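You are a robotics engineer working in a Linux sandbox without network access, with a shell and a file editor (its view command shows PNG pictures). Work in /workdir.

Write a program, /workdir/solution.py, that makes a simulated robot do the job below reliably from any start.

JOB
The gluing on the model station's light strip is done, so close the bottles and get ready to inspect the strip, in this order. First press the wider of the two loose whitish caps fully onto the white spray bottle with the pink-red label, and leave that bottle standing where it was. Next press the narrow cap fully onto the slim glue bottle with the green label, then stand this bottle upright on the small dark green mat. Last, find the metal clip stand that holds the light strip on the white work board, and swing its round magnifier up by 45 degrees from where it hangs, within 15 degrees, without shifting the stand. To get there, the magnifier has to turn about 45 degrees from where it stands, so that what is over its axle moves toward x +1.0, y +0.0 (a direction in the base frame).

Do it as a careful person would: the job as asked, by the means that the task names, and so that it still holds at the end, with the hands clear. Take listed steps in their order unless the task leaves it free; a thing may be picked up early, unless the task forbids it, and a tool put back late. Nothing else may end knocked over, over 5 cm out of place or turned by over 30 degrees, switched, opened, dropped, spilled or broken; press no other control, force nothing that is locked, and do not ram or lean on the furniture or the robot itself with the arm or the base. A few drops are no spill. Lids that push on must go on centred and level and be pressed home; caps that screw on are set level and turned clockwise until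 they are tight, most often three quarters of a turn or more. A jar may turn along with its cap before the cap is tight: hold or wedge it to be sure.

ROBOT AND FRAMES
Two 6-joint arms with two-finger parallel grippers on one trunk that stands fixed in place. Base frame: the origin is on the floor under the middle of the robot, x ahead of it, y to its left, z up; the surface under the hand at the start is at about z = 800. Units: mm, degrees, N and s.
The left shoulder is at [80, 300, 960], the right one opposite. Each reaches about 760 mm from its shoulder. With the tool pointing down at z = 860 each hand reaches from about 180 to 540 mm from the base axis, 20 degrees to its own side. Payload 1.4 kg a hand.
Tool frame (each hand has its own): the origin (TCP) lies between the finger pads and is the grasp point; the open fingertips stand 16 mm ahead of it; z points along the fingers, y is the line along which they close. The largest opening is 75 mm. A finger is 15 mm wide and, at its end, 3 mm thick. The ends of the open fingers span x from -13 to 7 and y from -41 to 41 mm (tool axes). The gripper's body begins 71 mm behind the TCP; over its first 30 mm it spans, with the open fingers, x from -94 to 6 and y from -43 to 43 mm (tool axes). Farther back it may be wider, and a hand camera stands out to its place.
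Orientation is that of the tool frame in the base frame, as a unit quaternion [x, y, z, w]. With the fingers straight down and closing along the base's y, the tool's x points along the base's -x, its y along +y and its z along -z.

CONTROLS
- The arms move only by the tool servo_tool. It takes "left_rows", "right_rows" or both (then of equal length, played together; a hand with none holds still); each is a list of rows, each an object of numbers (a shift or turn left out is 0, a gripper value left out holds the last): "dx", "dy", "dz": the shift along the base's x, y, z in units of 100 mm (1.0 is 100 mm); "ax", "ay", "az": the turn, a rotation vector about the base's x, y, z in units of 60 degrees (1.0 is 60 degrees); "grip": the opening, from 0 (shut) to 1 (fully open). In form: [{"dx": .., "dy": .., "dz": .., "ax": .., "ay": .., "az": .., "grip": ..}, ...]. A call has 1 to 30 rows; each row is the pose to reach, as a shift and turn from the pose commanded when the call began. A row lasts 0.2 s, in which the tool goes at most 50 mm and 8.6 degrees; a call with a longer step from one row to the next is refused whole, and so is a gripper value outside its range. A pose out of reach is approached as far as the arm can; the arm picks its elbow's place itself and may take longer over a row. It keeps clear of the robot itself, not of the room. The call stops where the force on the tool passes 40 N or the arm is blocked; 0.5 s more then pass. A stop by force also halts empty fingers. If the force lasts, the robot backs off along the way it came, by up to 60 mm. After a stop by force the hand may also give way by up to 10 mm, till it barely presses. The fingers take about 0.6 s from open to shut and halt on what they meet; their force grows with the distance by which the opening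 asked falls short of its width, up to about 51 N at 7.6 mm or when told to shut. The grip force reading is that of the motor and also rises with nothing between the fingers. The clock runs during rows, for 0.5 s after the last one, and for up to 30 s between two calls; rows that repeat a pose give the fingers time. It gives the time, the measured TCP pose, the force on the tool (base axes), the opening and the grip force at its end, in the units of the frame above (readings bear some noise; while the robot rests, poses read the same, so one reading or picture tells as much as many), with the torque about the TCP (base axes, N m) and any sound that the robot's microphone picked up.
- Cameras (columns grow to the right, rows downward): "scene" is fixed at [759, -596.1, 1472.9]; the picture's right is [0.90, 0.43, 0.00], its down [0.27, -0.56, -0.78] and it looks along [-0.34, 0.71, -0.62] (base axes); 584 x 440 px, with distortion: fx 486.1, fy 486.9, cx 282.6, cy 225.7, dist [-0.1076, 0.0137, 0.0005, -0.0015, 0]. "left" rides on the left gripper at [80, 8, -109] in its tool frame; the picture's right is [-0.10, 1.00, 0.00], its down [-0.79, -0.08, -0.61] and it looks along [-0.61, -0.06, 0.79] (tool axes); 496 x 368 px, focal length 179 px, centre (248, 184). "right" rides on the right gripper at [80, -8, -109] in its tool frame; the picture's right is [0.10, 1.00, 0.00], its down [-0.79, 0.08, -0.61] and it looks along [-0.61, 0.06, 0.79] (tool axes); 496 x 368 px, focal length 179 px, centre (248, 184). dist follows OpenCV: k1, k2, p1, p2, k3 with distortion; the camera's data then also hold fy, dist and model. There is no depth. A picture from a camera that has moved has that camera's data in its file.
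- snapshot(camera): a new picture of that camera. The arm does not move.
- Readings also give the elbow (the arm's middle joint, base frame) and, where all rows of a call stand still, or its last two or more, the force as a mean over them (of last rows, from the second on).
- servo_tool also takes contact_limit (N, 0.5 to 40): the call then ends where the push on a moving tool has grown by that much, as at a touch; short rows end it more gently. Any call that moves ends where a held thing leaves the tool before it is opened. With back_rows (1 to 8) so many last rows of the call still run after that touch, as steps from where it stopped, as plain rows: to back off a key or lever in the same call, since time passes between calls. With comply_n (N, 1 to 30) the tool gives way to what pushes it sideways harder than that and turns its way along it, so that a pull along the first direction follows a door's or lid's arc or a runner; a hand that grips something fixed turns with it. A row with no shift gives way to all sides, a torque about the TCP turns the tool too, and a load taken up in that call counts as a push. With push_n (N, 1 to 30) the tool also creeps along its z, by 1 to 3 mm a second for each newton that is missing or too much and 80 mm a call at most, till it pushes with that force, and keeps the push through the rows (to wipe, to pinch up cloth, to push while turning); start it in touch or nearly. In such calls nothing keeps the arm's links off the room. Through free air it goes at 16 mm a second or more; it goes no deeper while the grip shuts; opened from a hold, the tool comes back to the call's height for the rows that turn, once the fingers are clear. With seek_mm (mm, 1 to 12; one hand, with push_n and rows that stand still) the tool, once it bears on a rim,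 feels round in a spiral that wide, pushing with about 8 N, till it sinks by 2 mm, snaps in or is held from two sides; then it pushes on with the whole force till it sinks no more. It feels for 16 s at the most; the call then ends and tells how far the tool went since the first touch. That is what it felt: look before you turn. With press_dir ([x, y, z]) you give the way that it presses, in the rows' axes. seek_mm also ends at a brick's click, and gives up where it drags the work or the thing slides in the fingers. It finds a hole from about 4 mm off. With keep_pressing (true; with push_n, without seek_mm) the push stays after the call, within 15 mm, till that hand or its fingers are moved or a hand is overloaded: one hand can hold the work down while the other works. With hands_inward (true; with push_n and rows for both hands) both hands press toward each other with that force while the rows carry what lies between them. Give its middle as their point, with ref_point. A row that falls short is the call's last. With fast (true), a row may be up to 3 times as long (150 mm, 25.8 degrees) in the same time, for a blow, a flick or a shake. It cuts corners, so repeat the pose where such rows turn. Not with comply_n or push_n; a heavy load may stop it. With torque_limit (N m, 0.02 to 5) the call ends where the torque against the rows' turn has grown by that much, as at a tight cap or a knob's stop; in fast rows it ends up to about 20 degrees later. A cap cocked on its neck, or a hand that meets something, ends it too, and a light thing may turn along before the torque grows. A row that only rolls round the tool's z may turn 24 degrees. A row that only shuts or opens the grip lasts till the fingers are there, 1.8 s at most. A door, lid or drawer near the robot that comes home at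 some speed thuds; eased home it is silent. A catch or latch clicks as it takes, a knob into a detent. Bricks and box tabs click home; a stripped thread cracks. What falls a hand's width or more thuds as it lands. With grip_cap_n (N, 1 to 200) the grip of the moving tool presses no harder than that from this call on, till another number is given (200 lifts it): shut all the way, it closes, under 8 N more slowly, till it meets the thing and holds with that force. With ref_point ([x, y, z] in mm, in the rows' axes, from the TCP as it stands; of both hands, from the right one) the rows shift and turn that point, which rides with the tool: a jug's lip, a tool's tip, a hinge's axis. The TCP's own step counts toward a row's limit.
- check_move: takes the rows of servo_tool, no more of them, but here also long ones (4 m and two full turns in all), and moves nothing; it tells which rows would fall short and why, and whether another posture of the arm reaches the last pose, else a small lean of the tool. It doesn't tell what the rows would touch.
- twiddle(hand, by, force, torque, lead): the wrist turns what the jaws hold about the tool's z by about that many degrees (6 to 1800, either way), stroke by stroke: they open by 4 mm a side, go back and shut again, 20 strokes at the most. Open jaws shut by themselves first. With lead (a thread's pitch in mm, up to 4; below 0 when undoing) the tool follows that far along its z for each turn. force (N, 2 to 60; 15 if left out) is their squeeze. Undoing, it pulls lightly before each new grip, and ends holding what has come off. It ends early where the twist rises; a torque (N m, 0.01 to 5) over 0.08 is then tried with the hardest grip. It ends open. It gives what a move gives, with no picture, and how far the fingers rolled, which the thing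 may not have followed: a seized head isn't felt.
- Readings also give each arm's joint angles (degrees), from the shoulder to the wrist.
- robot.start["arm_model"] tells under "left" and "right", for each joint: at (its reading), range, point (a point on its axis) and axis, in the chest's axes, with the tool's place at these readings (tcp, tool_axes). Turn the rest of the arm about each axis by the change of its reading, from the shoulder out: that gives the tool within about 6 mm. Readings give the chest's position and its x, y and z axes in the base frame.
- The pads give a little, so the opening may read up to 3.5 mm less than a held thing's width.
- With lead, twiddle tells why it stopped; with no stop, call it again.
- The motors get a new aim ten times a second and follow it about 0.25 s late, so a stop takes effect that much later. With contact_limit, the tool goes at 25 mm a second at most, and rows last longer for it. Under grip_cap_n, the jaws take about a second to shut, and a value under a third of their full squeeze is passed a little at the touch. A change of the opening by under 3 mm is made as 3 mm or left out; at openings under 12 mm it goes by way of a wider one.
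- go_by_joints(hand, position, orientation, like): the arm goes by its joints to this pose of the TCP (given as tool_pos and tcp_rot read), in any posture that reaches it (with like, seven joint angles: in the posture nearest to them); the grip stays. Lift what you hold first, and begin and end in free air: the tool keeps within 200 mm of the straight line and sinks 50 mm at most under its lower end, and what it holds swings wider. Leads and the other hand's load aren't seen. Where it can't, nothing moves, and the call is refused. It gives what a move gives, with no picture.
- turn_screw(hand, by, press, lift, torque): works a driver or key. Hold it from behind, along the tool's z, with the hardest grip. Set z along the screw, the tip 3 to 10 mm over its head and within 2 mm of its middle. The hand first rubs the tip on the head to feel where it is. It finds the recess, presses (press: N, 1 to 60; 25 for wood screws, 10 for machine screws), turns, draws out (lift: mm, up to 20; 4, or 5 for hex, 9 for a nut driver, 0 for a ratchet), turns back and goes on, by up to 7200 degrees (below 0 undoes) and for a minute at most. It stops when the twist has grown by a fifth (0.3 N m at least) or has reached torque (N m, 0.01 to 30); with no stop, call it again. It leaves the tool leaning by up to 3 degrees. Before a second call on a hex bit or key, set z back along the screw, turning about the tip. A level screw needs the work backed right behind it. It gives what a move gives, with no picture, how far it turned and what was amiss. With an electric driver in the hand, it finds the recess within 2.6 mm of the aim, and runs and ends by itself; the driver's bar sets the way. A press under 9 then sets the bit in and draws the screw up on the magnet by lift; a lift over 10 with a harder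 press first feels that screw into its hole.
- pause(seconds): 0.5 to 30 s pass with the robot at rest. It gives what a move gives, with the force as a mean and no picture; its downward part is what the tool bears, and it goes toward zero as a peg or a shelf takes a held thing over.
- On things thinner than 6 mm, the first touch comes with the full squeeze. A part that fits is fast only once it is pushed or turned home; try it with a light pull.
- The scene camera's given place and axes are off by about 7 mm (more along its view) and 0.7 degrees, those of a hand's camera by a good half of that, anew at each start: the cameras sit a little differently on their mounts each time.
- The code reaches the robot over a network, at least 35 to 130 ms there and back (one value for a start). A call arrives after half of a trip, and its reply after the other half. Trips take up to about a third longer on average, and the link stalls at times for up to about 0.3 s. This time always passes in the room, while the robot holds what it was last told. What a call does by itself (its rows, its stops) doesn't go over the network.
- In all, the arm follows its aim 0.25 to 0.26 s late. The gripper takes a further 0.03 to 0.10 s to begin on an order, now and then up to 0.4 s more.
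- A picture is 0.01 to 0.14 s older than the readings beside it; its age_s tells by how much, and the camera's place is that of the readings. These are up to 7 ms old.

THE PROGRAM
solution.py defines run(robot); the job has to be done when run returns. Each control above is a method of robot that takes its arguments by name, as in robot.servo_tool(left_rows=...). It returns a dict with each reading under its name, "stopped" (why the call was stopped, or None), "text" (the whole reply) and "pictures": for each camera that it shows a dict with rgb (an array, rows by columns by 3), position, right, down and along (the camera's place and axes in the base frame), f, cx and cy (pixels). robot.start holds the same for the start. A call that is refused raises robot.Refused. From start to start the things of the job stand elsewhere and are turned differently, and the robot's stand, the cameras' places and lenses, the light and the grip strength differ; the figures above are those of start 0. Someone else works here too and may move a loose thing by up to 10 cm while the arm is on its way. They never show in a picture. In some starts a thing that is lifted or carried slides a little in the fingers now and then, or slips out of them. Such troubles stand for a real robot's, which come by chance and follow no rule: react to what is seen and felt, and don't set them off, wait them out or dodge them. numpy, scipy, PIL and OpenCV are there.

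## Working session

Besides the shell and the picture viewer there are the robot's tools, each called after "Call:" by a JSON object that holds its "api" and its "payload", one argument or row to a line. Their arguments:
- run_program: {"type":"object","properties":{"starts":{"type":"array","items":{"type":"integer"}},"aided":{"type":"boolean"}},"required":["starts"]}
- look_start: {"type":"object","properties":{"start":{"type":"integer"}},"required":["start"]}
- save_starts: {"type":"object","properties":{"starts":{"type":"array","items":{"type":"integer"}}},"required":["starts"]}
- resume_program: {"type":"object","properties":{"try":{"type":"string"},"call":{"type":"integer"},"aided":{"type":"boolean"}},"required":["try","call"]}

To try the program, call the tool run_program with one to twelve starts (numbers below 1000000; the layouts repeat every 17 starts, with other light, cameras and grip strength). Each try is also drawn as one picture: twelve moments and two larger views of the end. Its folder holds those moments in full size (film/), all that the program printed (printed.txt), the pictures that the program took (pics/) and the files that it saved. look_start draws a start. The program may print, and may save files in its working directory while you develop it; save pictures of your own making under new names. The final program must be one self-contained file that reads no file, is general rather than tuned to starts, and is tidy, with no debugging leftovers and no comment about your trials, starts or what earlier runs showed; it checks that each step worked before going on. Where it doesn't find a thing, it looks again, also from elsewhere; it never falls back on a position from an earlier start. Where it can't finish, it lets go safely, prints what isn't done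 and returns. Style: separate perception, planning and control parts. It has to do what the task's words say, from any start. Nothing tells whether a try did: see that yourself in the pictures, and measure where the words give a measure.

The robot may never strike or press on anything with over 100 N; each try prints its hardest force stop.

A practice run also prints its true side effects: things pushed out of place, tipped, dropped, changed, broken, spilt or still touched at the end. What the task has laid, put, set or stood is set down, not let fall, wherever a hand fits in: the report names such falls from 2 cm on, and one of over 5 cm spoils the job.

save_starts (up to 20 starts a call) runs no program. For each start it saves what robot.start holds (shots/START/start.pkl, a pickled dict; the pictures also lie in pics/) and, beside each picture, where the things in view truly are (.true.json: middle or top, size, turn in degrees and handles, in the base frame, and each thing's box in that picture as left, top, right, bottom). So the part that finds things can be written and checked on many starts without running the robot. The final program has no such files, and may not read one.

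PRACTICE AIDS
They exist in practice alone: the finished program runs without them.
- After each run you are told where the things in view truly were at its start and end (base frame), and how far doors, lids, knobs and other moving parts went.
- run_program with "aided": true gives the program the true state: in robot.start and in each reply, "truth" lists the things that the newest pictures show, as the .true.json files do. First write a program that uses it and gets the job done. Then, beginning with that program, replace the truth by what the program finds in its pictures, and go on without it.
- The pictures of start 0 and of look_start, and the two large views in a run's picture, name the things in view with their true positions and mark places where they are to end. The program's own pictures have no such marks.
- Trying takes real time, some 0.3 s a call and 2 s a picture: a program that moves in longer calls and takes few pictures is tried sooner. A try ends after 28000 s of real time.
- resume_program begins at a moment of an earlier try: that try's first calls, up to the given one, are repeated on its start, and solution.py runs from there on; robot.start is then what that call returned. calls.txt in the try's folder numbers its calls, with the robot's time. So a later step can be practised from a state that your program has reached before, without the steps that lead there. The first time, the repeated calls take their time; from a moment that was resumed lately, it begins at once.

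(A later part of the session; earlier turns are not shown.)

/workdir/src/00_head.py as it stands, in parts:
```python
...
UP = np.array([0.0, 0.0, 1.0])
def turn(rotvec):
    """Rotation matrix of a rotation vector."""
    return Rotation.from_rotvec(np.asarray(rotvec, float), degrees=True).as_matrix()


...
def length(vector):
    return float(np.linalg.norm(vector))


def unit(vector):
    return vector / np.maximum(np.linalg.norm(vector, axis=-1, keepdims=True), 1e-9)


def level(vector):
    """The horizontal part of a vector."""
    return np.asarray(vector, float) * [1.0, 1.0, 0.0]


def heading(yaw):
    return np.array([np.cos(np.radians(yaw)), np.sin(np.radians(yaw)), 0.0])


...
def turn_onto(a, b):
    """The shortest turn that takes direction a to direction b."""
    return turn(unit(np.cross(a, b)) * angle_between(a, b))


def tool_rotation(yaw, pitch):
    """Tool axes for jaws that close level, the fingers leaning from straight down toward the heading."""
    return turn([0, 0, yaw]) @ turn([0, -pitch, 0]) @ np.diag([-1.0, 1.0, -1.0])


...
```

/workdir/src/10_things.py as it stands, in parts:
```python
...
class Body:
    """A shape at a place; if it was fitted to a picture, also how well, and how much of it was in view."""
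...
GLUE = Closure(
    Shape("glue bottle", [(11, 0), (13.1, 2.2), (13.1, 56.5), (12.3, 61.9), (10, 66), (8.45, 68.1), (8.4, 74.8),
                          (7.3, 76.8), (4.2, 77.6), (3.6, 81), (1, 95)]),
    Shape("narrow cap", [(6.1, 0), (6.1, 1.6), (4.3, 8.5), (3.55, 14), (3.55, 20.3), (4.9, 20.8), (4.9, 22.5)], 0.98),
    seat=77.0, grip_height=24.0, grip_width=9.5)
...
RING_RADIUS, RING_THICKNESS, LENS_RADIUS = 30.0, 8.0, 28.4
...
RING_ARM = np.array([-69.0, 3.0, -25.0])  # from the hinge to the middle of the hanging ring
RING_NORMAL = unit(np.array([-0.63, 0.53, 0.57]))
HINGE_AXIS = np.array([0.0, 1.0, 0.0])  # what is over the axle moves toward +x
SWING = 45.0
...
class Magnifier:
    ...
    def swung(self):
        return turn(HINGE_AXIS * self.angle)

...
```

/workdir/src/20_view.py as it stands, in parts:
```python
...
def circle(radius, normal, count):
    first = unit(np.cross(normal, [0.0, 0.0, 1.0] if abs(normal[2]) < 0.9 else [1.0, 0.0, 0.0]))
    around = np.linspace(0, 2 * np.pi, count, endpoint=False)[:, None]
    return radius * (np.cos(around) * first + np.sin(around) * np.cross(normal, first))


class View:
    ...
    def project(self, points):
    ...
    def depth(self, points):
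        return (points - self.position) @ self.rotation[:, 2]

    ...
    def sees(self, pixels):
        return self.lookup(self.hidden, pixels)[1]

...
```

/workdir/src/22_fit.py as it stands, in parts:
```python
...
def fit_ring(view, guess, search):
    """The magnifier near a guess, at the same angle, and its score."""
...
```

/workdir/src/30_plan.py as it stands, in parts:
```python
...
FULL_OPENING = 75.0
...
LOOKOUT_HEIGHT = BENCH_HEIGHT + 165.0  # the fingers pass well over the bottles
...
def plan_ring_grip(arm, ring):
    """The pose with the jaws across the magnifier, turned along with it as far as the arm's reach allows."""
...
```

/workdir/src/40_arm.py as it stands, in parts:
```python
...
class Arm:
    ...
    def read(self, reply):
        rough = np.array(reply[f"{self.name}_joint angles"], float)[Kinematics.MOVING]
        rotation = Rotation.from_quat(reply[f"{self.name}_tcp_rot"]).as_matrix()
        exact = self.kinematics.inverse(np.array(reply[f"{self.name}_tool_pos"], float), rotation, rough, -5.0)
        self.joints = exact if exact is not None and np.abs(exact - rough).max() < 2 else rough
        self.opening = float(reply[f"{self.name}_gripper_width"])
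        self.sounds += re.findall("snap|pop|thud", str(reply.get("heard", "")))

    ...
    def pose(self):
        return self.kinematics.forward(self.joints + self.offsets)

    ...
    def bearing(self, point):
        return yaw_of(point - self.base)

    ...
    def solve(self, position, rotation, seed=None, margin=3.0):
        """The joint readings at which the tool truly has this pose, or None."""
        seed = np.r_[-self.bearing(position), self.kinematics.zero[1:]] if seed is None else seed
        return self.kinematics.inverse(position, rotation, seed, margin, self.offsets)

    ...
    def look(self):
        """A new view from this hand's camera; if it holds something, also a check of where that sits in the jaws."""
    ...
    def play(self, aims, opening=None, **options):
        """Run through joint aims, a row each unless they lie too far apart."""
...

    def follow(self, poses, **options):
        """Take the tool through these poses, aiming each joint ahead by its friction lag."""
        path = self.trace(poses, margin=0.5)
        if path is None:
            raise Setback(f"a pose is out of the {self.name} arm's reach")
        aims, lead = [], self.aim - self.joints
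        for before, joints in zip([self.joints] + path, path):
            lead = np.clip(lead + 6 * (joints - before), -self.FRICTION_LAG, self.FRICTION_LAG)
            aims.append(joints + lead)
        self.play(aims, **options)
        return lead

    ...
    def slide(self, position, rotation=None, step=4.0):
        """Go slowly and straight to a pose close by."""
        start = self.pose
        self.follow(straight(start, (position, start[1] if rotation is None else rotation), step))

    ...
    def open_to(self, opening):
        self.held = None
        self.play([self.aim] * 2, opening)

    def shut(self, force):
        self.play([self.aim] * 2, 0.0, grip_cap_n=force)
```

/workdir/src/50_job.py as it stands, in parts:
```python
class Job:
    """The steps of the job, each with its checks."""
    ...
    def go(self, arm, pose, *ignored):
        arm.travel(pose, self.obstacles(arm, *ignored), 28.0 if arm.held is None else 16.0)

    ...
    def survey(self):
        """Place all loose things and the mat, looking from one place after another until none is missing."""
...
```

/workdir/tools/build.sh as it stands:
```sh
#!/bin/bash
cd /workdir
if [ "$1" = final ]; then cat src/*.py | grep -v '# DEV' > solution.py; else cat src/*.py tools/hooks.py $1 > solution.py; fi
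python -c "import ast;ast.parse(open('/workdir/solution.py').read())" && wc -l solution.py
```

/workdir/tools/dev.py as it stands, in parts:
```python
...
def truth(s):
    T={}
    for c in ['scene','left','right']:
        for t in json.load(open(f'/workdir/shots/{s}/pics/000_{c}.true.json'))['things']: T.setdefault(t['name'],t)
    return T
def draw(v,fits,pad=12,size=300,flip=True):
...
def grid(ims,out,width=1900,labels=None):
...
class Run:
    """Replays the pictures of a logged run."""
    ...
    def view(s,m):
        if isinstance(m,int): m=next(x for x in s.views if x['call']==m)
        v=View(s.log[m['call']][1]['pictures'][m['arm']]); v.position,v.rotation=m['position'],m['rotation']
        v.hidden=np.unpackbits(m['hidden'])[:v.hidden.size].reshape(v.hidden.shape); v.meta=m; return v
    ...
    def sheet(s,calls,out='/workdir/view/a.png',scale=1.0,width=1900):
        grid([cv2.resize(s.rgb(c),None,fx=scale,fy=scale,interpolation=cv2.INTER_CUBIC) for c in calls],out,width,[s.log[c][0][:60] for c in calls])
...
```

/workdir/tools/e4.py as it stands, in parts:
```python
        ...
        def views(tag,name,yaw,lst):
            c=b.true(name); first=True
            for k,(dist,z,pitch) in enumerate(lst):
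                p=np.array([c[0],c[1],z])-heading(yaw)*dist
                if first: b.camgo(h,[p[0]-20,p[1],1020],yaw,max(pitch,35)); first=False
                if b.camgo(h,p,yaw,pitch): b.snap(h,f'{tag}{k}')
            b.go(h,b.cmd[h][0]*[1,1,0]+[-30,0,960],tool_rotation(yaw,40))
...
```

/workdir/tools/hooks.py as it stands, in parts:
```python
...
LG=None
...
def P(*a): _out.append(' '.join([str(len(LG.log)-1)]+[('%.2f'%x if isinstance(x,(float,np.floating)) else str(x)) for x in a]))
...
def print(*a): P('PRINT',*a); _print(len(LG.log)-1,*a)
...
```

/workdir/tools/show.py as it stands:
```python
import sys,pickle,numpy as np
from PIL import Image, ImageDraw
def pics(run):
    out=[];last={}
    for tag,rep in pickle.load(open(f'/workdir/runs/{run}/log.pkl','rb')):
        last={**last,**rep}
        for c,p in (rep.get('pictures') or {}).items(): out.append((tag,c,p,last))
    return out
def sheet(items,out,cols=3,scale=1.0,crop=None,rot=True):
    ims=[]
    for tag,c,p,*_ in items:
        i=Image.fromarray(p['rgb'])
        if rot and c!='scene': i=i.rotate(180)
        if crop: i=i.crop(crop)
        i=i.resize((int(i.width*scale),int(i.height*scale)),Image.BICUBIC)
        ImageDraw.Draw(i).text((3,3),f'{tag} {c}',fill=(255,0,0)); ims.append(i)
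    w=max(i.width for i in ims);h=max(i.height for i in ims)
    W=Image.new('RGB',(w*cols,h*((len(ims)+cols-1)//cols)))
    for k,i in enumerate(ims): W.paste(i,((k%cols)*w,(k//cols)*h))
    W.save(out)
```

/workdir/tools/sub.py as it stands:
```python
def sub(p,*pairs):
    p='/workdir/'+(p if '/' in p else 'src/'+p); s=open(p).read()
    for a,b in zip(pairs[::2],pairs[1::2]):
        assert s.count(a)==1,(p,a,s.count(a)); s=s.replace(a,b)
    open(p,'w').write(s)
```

Call:
{"api": "run_program", "payload": {
  "starts": [1,0],
  "aided": true
}}

```text
start 1: the program ran to its end; ended at 76 s after 44 calls; force stops 0; side effects: none; picture: runs/018_start1/film.png
truly, at the start (base frame, mm): glue activator bottle middle [381.0, -11.0, 852.0], turned -163.0 degrees; instant glue bottle middle [495.0, 239.0, 847.0], turned -89.0 degrees; small craft mat middle [604.0, -22.0, 803.0], turned -90.0 degrees; magnifier middle [619.0, 135.0, 856.0], turned to -0.2 degrees (shut -5.0, open 95.0); glue cap middle [440.0, 230.0, 811.0], turned -90.0 degrees; spray cap middle [450.0, -110.0, 814.0], turned -90.0 degrees; notched model roof middle [620.0, 400.0, 810.0], turned -84.0 degrees; activator spray button middle [381.0, -11.0, 915.0], slid to -0.0 (shut 0.0, open 5.0); magnifier wing nut middle [675.0, 131.0, 886.0], turned to 0.0 degrees (shut -180.0, open 90.0); model entrance steps middle [580.0, 560.0, 806.0], turned -86.0 degrees; stand cross bar middle [700.0, 147.0, 876.0], turned to -0.0 degrees (shut -60.0, open 60.0); helping-hands stand middle [700.0, 136.0, 851.0], turned -91.0 degrees; green circuit board middle [675.0, 502.0, 801.0], turned -98.0 degrees; pliers handle middle [694.0, -114.0, 828.0], turned to 34.0 degrees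 (shut 0.0, open 50.0); model wall panel middle [460.0, -650.0, 801.0], turned -90.0 degrees; clip wing nut middle [697.0, 87.0, 895.0], turned to 0.0 degrees (shut -180.0, open 90.0)
truly, at the end (base frame, mm): glue activator bottle middle [381.0, -11.0, 852.0], turned -163.0 degrees; instant glue bottle middle [495.0, 239.0, 847.0], turned -89.0 degrees; small craft mat middle [604.0, -22.0, 803.0], turned -90.0 degrees; magnifier middle [624.0, 124.0, 850.0], turned to -5.0 degrees (shut -5.0, open 95.0); magnifier wing nut middle [678.0, 128.0, 885.0], turned to 0.0 degrees (shut -180.0, open 90.0); stand cross bar middle [699.0, 148.0, 876.0], turned to 0.0 degrees (shut -60.0, open 60.0); clip wing nut middle [706.0, 89.0, 895.0], turned to 0.0 degrees (shut -180.0, open 90.0); spray cap middle [450.0, -110.0, 814.0], turned -90.0 degrees; spare clamp pin middle [668.0, 216.0, 851.0], turned to -0.0 degrees (shut -50.0, open 50.0); clip arm middle [725.0, 81.0, 921.0], turned to -0.0 degrees (shut -60.0, open 60.0); spare-clamp wing nut middle [678.0, 218.0, 863.0], turned to -0.0 degrees (shut -180.0, open 90.0); helping-hands stand middle [702.0, 138.0, 851.0], turned -82.0 degrees; crocodile clip middle [735.0, 80.0, 927.0], turned to -0.1 degrees (shut 0.0, open 26.0); wired light strip middle [738.0, 75.0, 947.0], turned -88.0 degrees; activator spray button middle [381.0, -11.0, 915.0], slid to -0.0 (shut 0.0, open 5.0); blue strip lead middle [719.0, 14.0, 847.0]
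truly, parts that move: magnifier turns from -5 (shut) to 95 (open) degrees: -0.2 at the start, -5 to -0.2 on the way, -5 at the end; activator spray button slides from 0 (shut) to 5 (open) mm: -0 at the start, -0 to -0 on the way, -0 at the end; magnifier wing nut turns from -180 (shut) to 90 (open) degrees: 0 at the start, 0 to 0 on the way, 0 at the end; stand cross bar turns from -60 (shut) to 60 (open) degrees: -0 at the start, -0 to -0 on the way, 0 at the end; pliers handle turns from 0 (shut) to 50 (open) degrees: 34 at the start, 34 to 34 on the way, 34 at the end; clip wing nut turns from -180 (shut) to 90 (open) degrees: 0 at the start, 0 to 0 on the way, 0 at the end; clip arm turns from -60 (shut) to 60 (open) degrees: -0 at the start, -0 to -0 on the way, -0 at the end; crocodile clip turns from 0 (shut) to 26 (open) degrees: -0.1 at the start, -0.1 to -0.1 on the way, -0.1 at the end

start 0: the program ran to its end; ended at 69 s after 41 calls; force stops 0; side effects: none; picture: runs/018_start0/film.png
truly, at the start (base frame, mm): glue activator bottle middle [414.0, -14.0, 852.0], turned -167.0 degrees; instant glue bottle middle [475.0, 125.0, 847.0], turned 54.0 degrees; small craft mat middle [654.0, -22.0, 803.0], turned -90.0 degrees; magnifier middle [669.0, 135.0, 856.0], turned to -0.2 degrees (shut -5.0, open 95.0); glue cap middle [490.0, 230.0, 811.0], turned -90.0 degrees; spray cap middle [500.0, -110.0, 814.0], turned -90.0 degrees; activator spray button middle [414.0, -14.0, 915.0], slid to -0.0 (shut 0.0, open 5.0); notched model roof middle [670.0, 400.0, 810.0], turned -84.0 degrees; spare-clamp wing nut middle [739.0, 219.0, 863.0], turned to -0.0 degrees (shut -180.0, open 90.0); model entrance steps middle [630.0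, 560.0, 806.0], turned -86.0 degrees; magnifier wing nut middle [725.0, 131.0, 886.0], turned to 0.0 degrees (shut -180.0, open 90.0); model wall panel middle [510.0, -650.0, 801.0], turned -90.0 degrees; stand cross bar middle [750.0, 147.0, 876.0], turned to -0.0 degrees (shut -60.0, open 60.0); helping-hands stand middle [750.0, 136.0, 851.0], turned -91.0 degrees; green circuit board middle [725.0, 502.0, 801.0], turned -98.0 degrees; pliers handle middle [744.0, -114.0, 828.0], turned to 34.0 degrees (shut 0.0, open 50.0)
truly, at the end (base frame, mm): glue activator bottle middle [414.0, -14.0, 852.0], turned -167.0 degrees; instant glue bottle middle [475.0, 125.0, 847.0], turned 54.0 degrees; small craft mat middle [654.0, -22.0, 803.0], turned -90.0 degrees; magnifier middle [669.0, 126.0, 907.0], turned to 41.3 degrees (shut -5.0, open 95.0); magnifier wing nut middle [732.0, 127.0, 893.0], turned to 0.0 degrees (shut -180.0, open 90.0); stand cross bar middle [748.0, 145.0, 876.0], turned to 0.0 degrees (shut -60.0, open 60.0); spare clamp pin middle [720.0, 215.0, 851.0], turned to -0.0 degrees (shut -50.0, open 50.0); spare-clamp wing nut middle [731.0, 216.0, 863.0], turned to -0.0 degrees (shut -180.0, open 90.0); clip wing nut middle [751.0, 85.0, 895.0], turned to 0.0 degrees (shut -180.0, open 90.0); helping-hands stand middle [749.0, 135.0, 851.0], turned -86.0 degrees; clip arm middle [768.0, 77.0, 921.0], turned to -0.1 degrees (shut -60.0, open 60.0); crocodile clip middle [779.0, 75.0, 927.0], turned to -0.1 degrees (shut 0.0, open 26.0); wired light strip middle [781.0, 69.0, 947.0], turned -92.0 degrees; glue cap middle [490.0, 230.0, 811.0], turned -90.0 degrees; blue strip lead middle [761.0, 11.0, 846.0]; masking tape roll middle [856.0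, 98.0, 848.0], turned -132.0 degrees
truly, parts that move: magnifier turns from -5 (shut) to 95 (open) degrees: -0.2 at the start, -0.2 to 42.5 on the way, 41.3 at the end; activator spray button slides from 0 (shut) to 5 (open) mm: -0 at the start, -0 to -0 on the way, -0 at the end; spare-clamp wing nut turns from -180 (shut) to 90 (open) degrees: -0 at the start, -0 to -0 on the way, -0 at the end; magnifier wing nut turns from -180 (shut) to 90 (open) degrees: 0 at the start, 0 to 0 on the way, 0 at the end; stand cross bar turns from -60 (shut) to 60 (open) degrees: -0 at the start, -0 to 0.1 on the way, 0 at the end; pliers handle turns from 0 (shut) to 50 (open) degrees: 34 at the start, 34 to 34 on the way, 34 at the end; clip wing nut turns from -180 (shut) to 90 (open) degrees: 0 at the start, 0 to 0 on the way, 0 at the end; clip arm turns from -60 (shut) to 60 (open) degrees: -0 at the start, -0.1 to -0 on the way, -0.1 at the end
```

```bash
cd /workdir; for d in runs/018*; do echo == $d; grep -E ' SW ' $d/trace.txt | sed -E 's/  */ /g; s/\[ /[/g; s/\.00//g' | cut -c1-150; done
```

```text
== runs/018_start0
28 SW pre hand [0. 0. 0.] miss ring [0. 0. 0.] -0.20 stand [0. 0. 0.] -91 0 w 75
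29 SW shut hand [0.1 -0.1 -0.5] miss ring [0. -1. 0.] -0.20 stand [0. 0. 0.] -91 0 w 59.50
30 SW 6/0 hand [-1.4 2. 4. ] miss [1. 2.3 -2.9] ring [-1. 0. 3.] 2.60 stand [-1. 0. 0.] -91 1 w 59.50
31 SW 12/0 hand [-3.5 2.9 9.9] miss [0.5 3.3 -4.6] ring [-3. 0. 9.] 6.90 stand [-1. 1. 1.] -91 2 w 59.50
32 SW 18/0 hand [-5.7 3.4 17.2] miss [-0.9 4.1 -5. ] ring [-5. 0. 16.] 12.40 stand [-2. 1. 1.] -91 2 w 59.50
33 SW 24/0 hand [-6.3 2.1 26.3] miss [-1.6 2.9 -3.6] ring [-6. -1. 26.] 20 stand [-2. 0. 1.] -91 1 w 59.50
34 SW 30/0 hand [-6.7 2.4 32.7] miss [-2.8 3.4 -4.9] ring [-6. 0. 32.] 25 stand [-2. 1. 1.] -90 2 w 59.70
35 SW 36/0 hand [-5.1 1.3 39.6] miss [-2.8 2.5 -5.5] ring [-4. -1. 39.] 29.50 stand [-1. 1. 1.] -89 2 w 59.70
36 SW 42/0 hand [-2.7 0.1 45.4] miss [-2.9 1.5 -7.1] ring [-2. -2. 45.] 33.40 stand [0. 0. 2.] -88 3 w 59.70
37 SW 48/0 hand [0.3 0.1 52.7] miss [-3.1 1.6 -6.8] ring [1. -2. 51.] 37.10 stand [1. 1. 2.] -88 4 w 59.70
38 SW 54/0 hand [3.5 -0.6 59.4] miss [-3.8 1. -6.7] ring [4. -3. 58.] 42.50 stand [1. 0. 2.] -87 4 w 59.70
40 SW open hand [2.2 -1.7 58.7] miss ring [0. -9. 51.] 41.30 stand [-1. -1. 0.] -86 0 w 74.60
41 SW back hand [-32.1 35.4 84.7] miss ring [0. -9. 51.] 41.30 stand [-1. -1. 0.] -86 0 w 74.60
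== runs/018_start1
31 SW pre hand [0. 0. 0.] miss ring [0. 0. 0.] -5 stand [0. 0. 0.] -82 0 w 75
32 SW shut hand [0.5 -0.3 -0.1] miss ring [0. 0. 0.] -5 stand [0. 0. 0.] -82 0 w 0
33 SW 6/0 hand [-3.2 0. 1.4] miss [-1.3 0.5 -5.8] ring [0. 0. 0.] -5 stand [0. 0. 0.] -82 0 w 0
34 SW 12/0 hand [-3.5 1.4 11.3] miss [-0. 2.1 -3.6] ring [0. 0. 0.] -5 stand [0. 0. 0.] -82 0 w 0
35 SW 18/0 hand [-3.7 0.5 18.4] miss [0.6 1.3 -4.1] ring [0. 0. 0.] -5 stand [0. 0. 0.] -82 0 w 0
36 SW 24/0 hand [-4.1 -0.2 25.1] miss [0.2 0.8 -5.2] ring [0. 0. 0.] -5 stand [0. 0. 0.] -82 0 w 0
37 SW 30/0 hand [-3.2 -0.2 33.2] miss [0.3 1. -4.7] ring [0. 0. 0.] -5 stand [0. 0. 0.] -82 0 w 0
38 SW 36/0 hand [-3.6 -1.3 39.7] miss [-1.7 0.1 -5.8] ring [0. 0. 0.] -5 stand [0. 0. 0.] -82 0 w 0
39 SW 42/0 hand [-0.2 -1.4 48. ] miss [-0.8 0.2 -4.9] ring [0. 0. 0.] -5 stand [0. 0. 0.] -82 0 w 0
40 SW 48/0 hand [2.7 -1.7 57.8] miss [-1.1 0. -2.1] ring [0. 0. 0.] -5 stand [0. 0. 0.] -82 0 w 0
41 SW 54/0 hand [8.1 -1.1 67.6] miss [0.5 0.7 1. ] ring [0. 0. 0.] -5 stand [0. 0. 0.] -82 0 w 0
43 SW open hand [8.1 -1.1 67.8] miss ring [0. 0. 0.] -5 stand [0. 0. 0.] -82 0 w 74.70
44 SW back hand [-27.1 37.4 95.4] miss ring [0. 0. 0.] -5 stand [0. 0. 0.] -82 0 w 74.70
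```

```bash
cd /workdir; grep -E 'ring|go |slide|plumb' runs/018_start1/trace.txt | grep -v SW | sed -E 's/  */ /g; s/\[ /[/g' | cut -c1-140 | sed -n 8,40p; cat > tools/t17.py <<'E'
exec(open('/workdir/tools/dev.py').read())
r=Run('018_start1')
calls=[m['call'] for m in r.views if m['arm']=='left'][1:7]; print(calls)
r.sheet(calls,scale=1.25)
E
python tools/t17.py
```

```text
11 plumb right spray bottle tilt [-4.3 -0. ] off [3.7 -1.6 0.6]
12 go left [310. 400. 1000.] yaw 20 pitch 20 miss [-1.8 -0.3 -1.1] rows 9 t 21.30
13 go right [310. -400. 1000.] yaw -20 pitch 20 miss [-0.5 1.1 -0.6] rows 10 t 23.90
14 go left [478.5 177.5 965. ] yaw -16 pitch 30 miss [0.5 -0.4 1.6] rows 13 t 36.00
15 ring [601.1 147.7 852.2] err [-17.9 12.7 -3.8] score 0.47
16 go left [310. 400. 1000.] yaw 20 pitch 20 miss [-1.3 -1.2 -0.1] rows 13 t 39.70
17 go right [493.3 -202.2 965. ] yaw 13 pitch 30 miss [1.1 1.4 -1.3] rows 12 t 42.80
18 ring [576. 122.8 873.5] err [-43. -12.2 17.5] score 0.56
19 go left [431.5 255.8 965. ] yaw -7 pitch 30 miss [-0.3 -0.1 -1.4] rows 9 t 45.70
20 plumb left glue bottle tilt [-1.5 -1.9] off [1.5 2.8 2.5]
22 go left [481.4 155.3 965. ] yaw -19 pitch 30 miss [-1.4 -0.7 0.1] rows 6 t 48.70
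23 ring [580.6 147.6 846.1] err [-38.4 12.6 -9.9] score 0.34
24 follow miss [0.7 0.3 -1.2] w 75.00 ring -0.20 stand [700.0, 136.0, 851.0] -91.00 0
24 go left [541.8 180.3 874.3] yaw -40 pitch 58 miss [0.7 0.3 -1.2] rows 8 t 51.20
25 ring [562.9 134. 865.1] err [-56.1 -1. 9.1] score 0.46
26 follow miss [-1.6 1.1 -1.8] w 75.00 ring -0.20 stand [700.0, 136.0, 851.0] -91.00 0
26 slide left miss [-1.6 1.1 -1.8]
27 ring [566.7 110.7 865.5] err [-52.3 -24.3 9.5] score 0.54
28 follow miss [-1.1 0.3 -1.2] w 75.00 ring -0.20 stand [700.0, 136.0, 851.0] -91.00 0
28 slide left miss [-1.1 0.3 -1.2]
29 ring [572. 91.9 861.3] err [-47. -43.1 5.3] score 0.57
30 follow miss [0.8 1.2 0.1] w 75.00 ring -5.00 stand [701.0, 138.0, 851.0] -83.00 0
30 slide left miss [0.8 1.2 0.1]
33 follow miss [-1.3 0.5 -5.8] w 0.00 ring -5.00 stand [702.0, 138.0, 851.0] -82.00 0
34 follow miss [-0. 2.1 -3.6] w 0.00 ring -5.00 stand [702.0, 138.0, 851.0] -82.00 0
35 follow miss [0.6 1.3 -4.1] w 0.00 ring -5.00 stand [702.0, 138.0, 851.0] -82.00 0
36 follow miss [0.2 0.8 -5.2] w 0.00 ring -5.00 stand [702.0, 138.0, 851.0] -82.00 0
37 follow miss [0.3 1. -4.7] w 0.00 ring -5.00 stand [702.0, 138.0, 851.0] -82.00 0
38 follow miss [-1.7 0.1 -5.8] w 0.00 ring -5.00 stand [702.0, 138.0, 851.0] -82.00 0
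39 follow miss [-0.8 0.2 -4.9] w 0.00 ring -5.00 stand [702.0, 138.0, 851.0] -82.00 0
40 follow miss [-1.1 0. -2.1] w 0.00 ring -5.00 stand [702.0, 138.0, 851.0] -82.00 0
41 follow miss [0.5 0.7 1. ] w 0.00 ring -5.00 stand [702.0, 138.0, 851.0] -82.00 0
44 follow miss [0.2 0.6 -2.4] w 74.70 ring -5.00 stand [702.0, 138.0, 851.0] -82.00 0
[15, 20, 23, 25, 27, 29]
```

View /workdir/view/a.png

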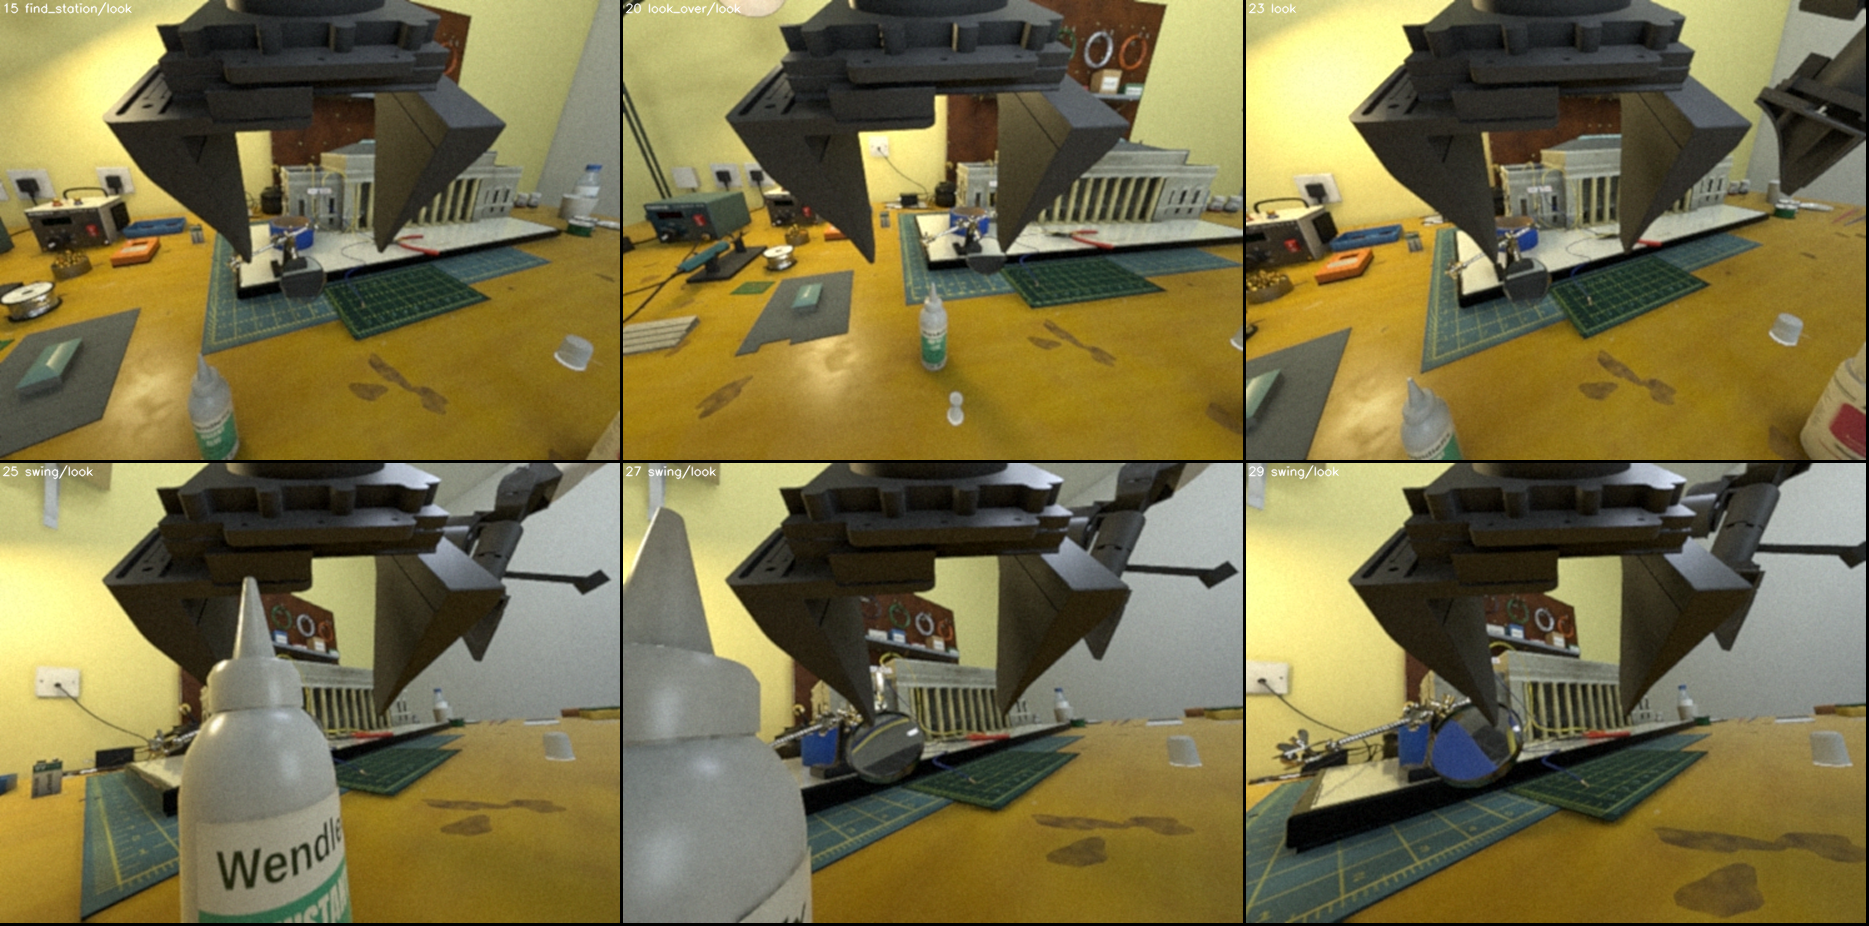

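```bash
cd /workdir; cat > tools/t18.py <<'E'
exec(open('/workdir/tools/dev.py').read())
ims=[];lab=[]
for name in ['017_start0','017_start1']:
    r=Run(name); last=None
    for m in r.views:
        if m['arm']=='scene' or 'magnifier' not in m['T']: continue
        t=m['T']['magnifier']; c=np.array(t['centre']); v=r.view(m)
        if v.depth(c)>330 or v.depth(c)<50 or not v.sees(v.project(c[None]))[0]: continue
        if last is not None and length(last-v.position)<25: continue
        last=v.position
        g=Magnifier(c-turn(HINGE_AXIS*t['now'])@RING_ARM,t['now']); f,s=fit_ring(v,g,18.)
        uv=v.project(f.middle+circle(LENS_RADIUS,f.normal,24)+0.4*8*f.normal)
        b=Body(GLUE.cap,c,UP); b.uv=uv; b.w=np.ones(len(uv))
        ims.append(draw(v,[b],pad=14,size=230)); lab.append('%d %s d%.0f s%.2f e%.0f'%(m['call'],m['arm'][0],v.depth(c),s,length(f.middle-c)))
grid(ims[:32],'/workdir/view/a.png',labels=lab)
E
python tools/t18.py
```

```text
(no output)
```

View /workdir/view/a.png

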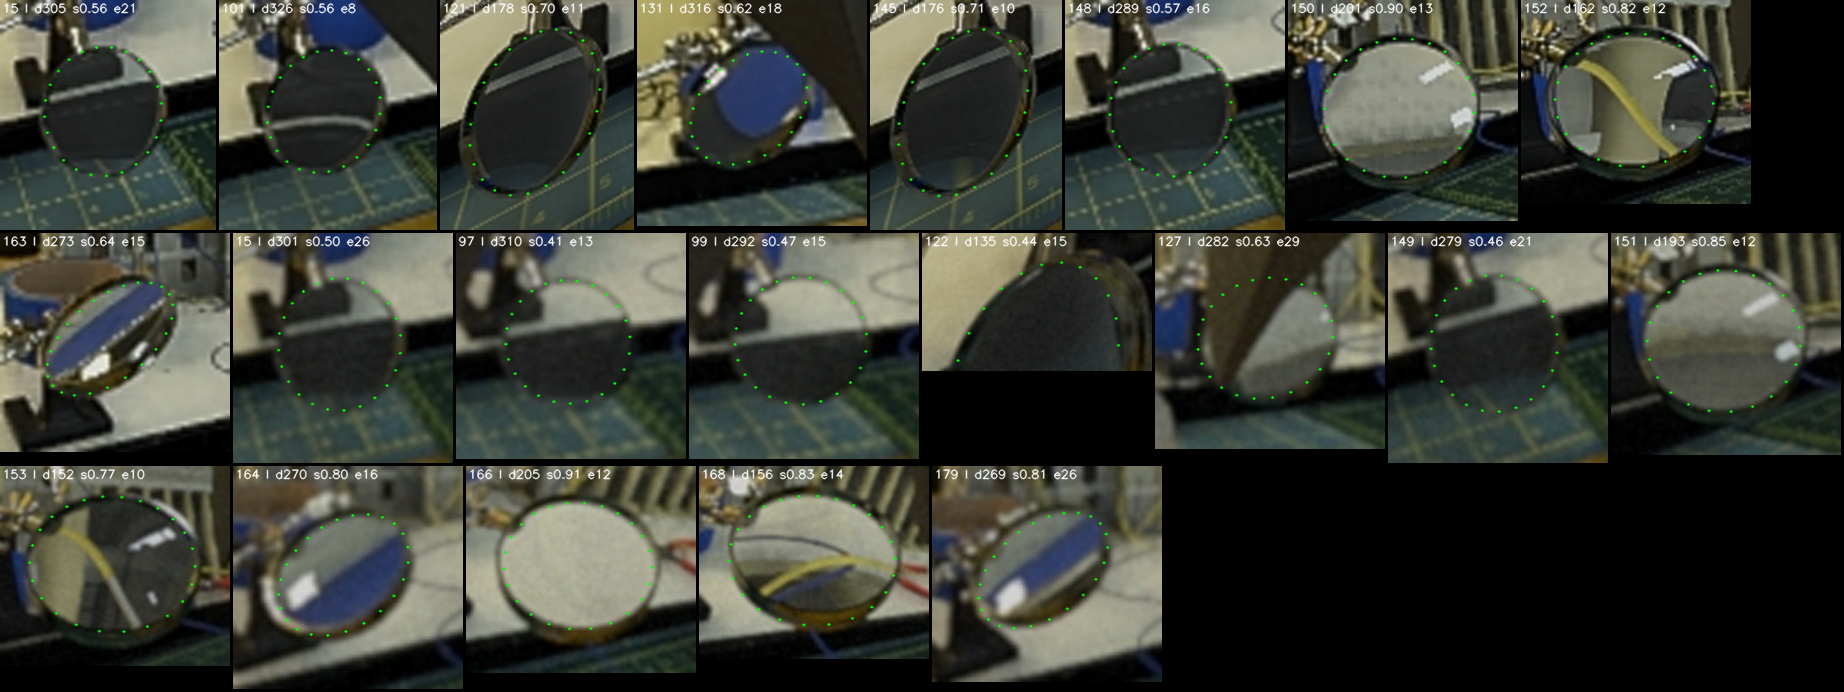

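```bash
cd /workdir; cat > /tmp/p.py <<'E'
import sys; sys.path.insert(0,'/workdir/tools')
from sub import sub
sub('40_arm.py','''    def follow(self, poses, **options):
        """Take the tool through these poses, aiming each joint ahead by its friction lag."""
''','''    def follow(self, poses, loaded=False):
        """Take the tool through these poses, aiming each joint ahead by its friction lag, or by all it lags now."""
''','''        aims, lead = [], self.aim - self.joints
''','''        aims, lead = [], np.clip(self.aim - self.joints, -self.FRICTION_LAG, self.FRICTION_LAG)
        sag = np.clip(self.aim - self.joints - lead, -1.5, 1.5) if loaded else 0.0
''','''            aims.append(joints + lead)
        self.play(aims, **options)
''','''            aims.append(joints + lead + sag)
        self.play(aims)
''')
sub('10_things.py','HINGE_AXIS = np.array([0.0, 1.0, 0.0])','HINGE_AXIS = unit(np.array([0.04, 1.0, 0.0]))')
E
python /tmp/p.py
cat > tools/e10.py <<'E'

def show(arm,tag,want=None):
    T=LG.T; s=T['helping-hands stand']; m=T['magnifier']
    P('SW',tag,'hand',arm.pose[0]-show.p0,'miss',(arm.pose[0]-want) if want is not None else '','ring',np.array(m['centre'])-show.m0,m['now'],'stand',np.array(s['centre'])-show.s0,s['yaw'],s['tilt'],'w',arm.opening)
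def swing(self, arm, ring, goal):
    position, rotation = plan_ring_grip(arm, ring)
    self.go(arm, (position - 60 * rotation[:, 2], rotation))
    for back in (30, 15, 0):
        ring, score = fit_ring(arm.look(), ring, 15.0)
        if score<0.6: return
        position, rotation = plan_ring_grip(arm, ring)
        arm.slide(position - back * rotation[:, 2], rotation)
    arm.look()
    show.p0=arm.pose[0]; show.m0=np.array(LG.T['magnifier']['centre']); show.s0=np.array(LG.T['helping-hands stand']['centre'])
    show(arm,'pre')
    arm.shut(GRIP); show(arm,'shut')
    p0,r0=arm.pose; mid=p0-r0@[3.0,0,2.0]; ring=Magnifier(mid-RING_ARM)
    for a in range(4,49,4):
        R=Magnifier(ring.hinge,a); rot=turn_onto(r0[:,1],R.swung@r0[:,1])@r0
        for extra in range(0,40,2):
            r=turn(-extra*rot[:,1])@rot; p=R.middle+r@[3.0,0,2.0]
            if arm.solve(p,r,margin=3.0) is not None: break
        arm.follow([(p,r)],loaded=True); show(arm,f'{a}/{extra}',p)
    arm.look(); arm.open_to(FULL_OPENING); show(arm,'open')
    arm.slide(arm.pose[0] - 60 * arm.pose[1][:, 2], step=8.0); show(arm,'back')
GRIP=2.0
def do(self):
    for arm in self.arms: arm.slide(level(arm.pose[0]) + LOOKOUT_HEIGHT * UP, tool_rotation(0, 10), step=20.0)
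    self.survey(); arm=self.arms[0]; arm.open_to(75)
    mat=self.bench.mat; point=level(mat.middle+160*mat.along)
    for back,yaw,pitch,z in [(120,None,30,965),(50,None,30,965),(100,None,55,980),(160,-30,55,980),(100,-40,55,980),(60,-30,55,980),(80,-35,45,975)]:
        yaw=arm.bearing(point) if yaw is None else yaw
        try: self.go(arm,(point-back*heading(yaw)+z*UP,tool_rotation(yaw,pitch)))
        except Setback: continue
        v=arm.look(); LG.views[-1]['kind']=(back,pitch,round(yaw) if yaw in(-30,-40,-35) else 'b')
    ring, score = fit_ring(v, Magnifier(np.array(LG.T['magnifier']['centre'])-RING_ARM), 20.0)
    self.bench.magnifier=ring
    swing(self,arm,ring,45)
Job.do=do
E
bash tools/build.sh tools/e10.py; python - <<'E'
exec(open('/workdir/tools/dev.py').read())
for s in range(17):
    T=truth(s); m=np.array(T['small craft mat']['centre'])+[15,157,0]; g=np.array(T['instant glue bottle']['centre']); d=(g-m)[:2]; a=heading(140)[:2]; print(s,m[:2],'glue along %.0f side %.0f'%(d@a,d@[a[1],-a[0]]),end=' | ')
E
```

```text
1594 solution.py
0 [669. 135.] glue along 142 side -132 | 1 [619. 135.] glue along 162 side -0 | 2 [569.  35.] glue along 183 side -5 | 3 [669.  35.] glue along 122 side -3 | 4 [669.  35.] glue along 150 side -66 | 5 [619.  85.] glue along 77 side -170 | 6 [619.  35.] glue along 163 side 39 | 7 [669. 135.] glue along 200 side -113 | 8 [569.  85.] glue along 230 side -144 | 9 [619.  85.] glue along 241 side -60 | 10 [569.  85.] glue along 262 side -37 | 11 [669.  85.] glue along 186 side -151 | 12 [569. 135.] glue along 215 side -118 | 13 [619. 135.] glue along 214 side -6 | 14 [619.  35.] glue along 209 side -97 | 15 [669.  85.] glue along 171 side -86 | 16 [669.  35.] glue along 210 side 29 | 
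```

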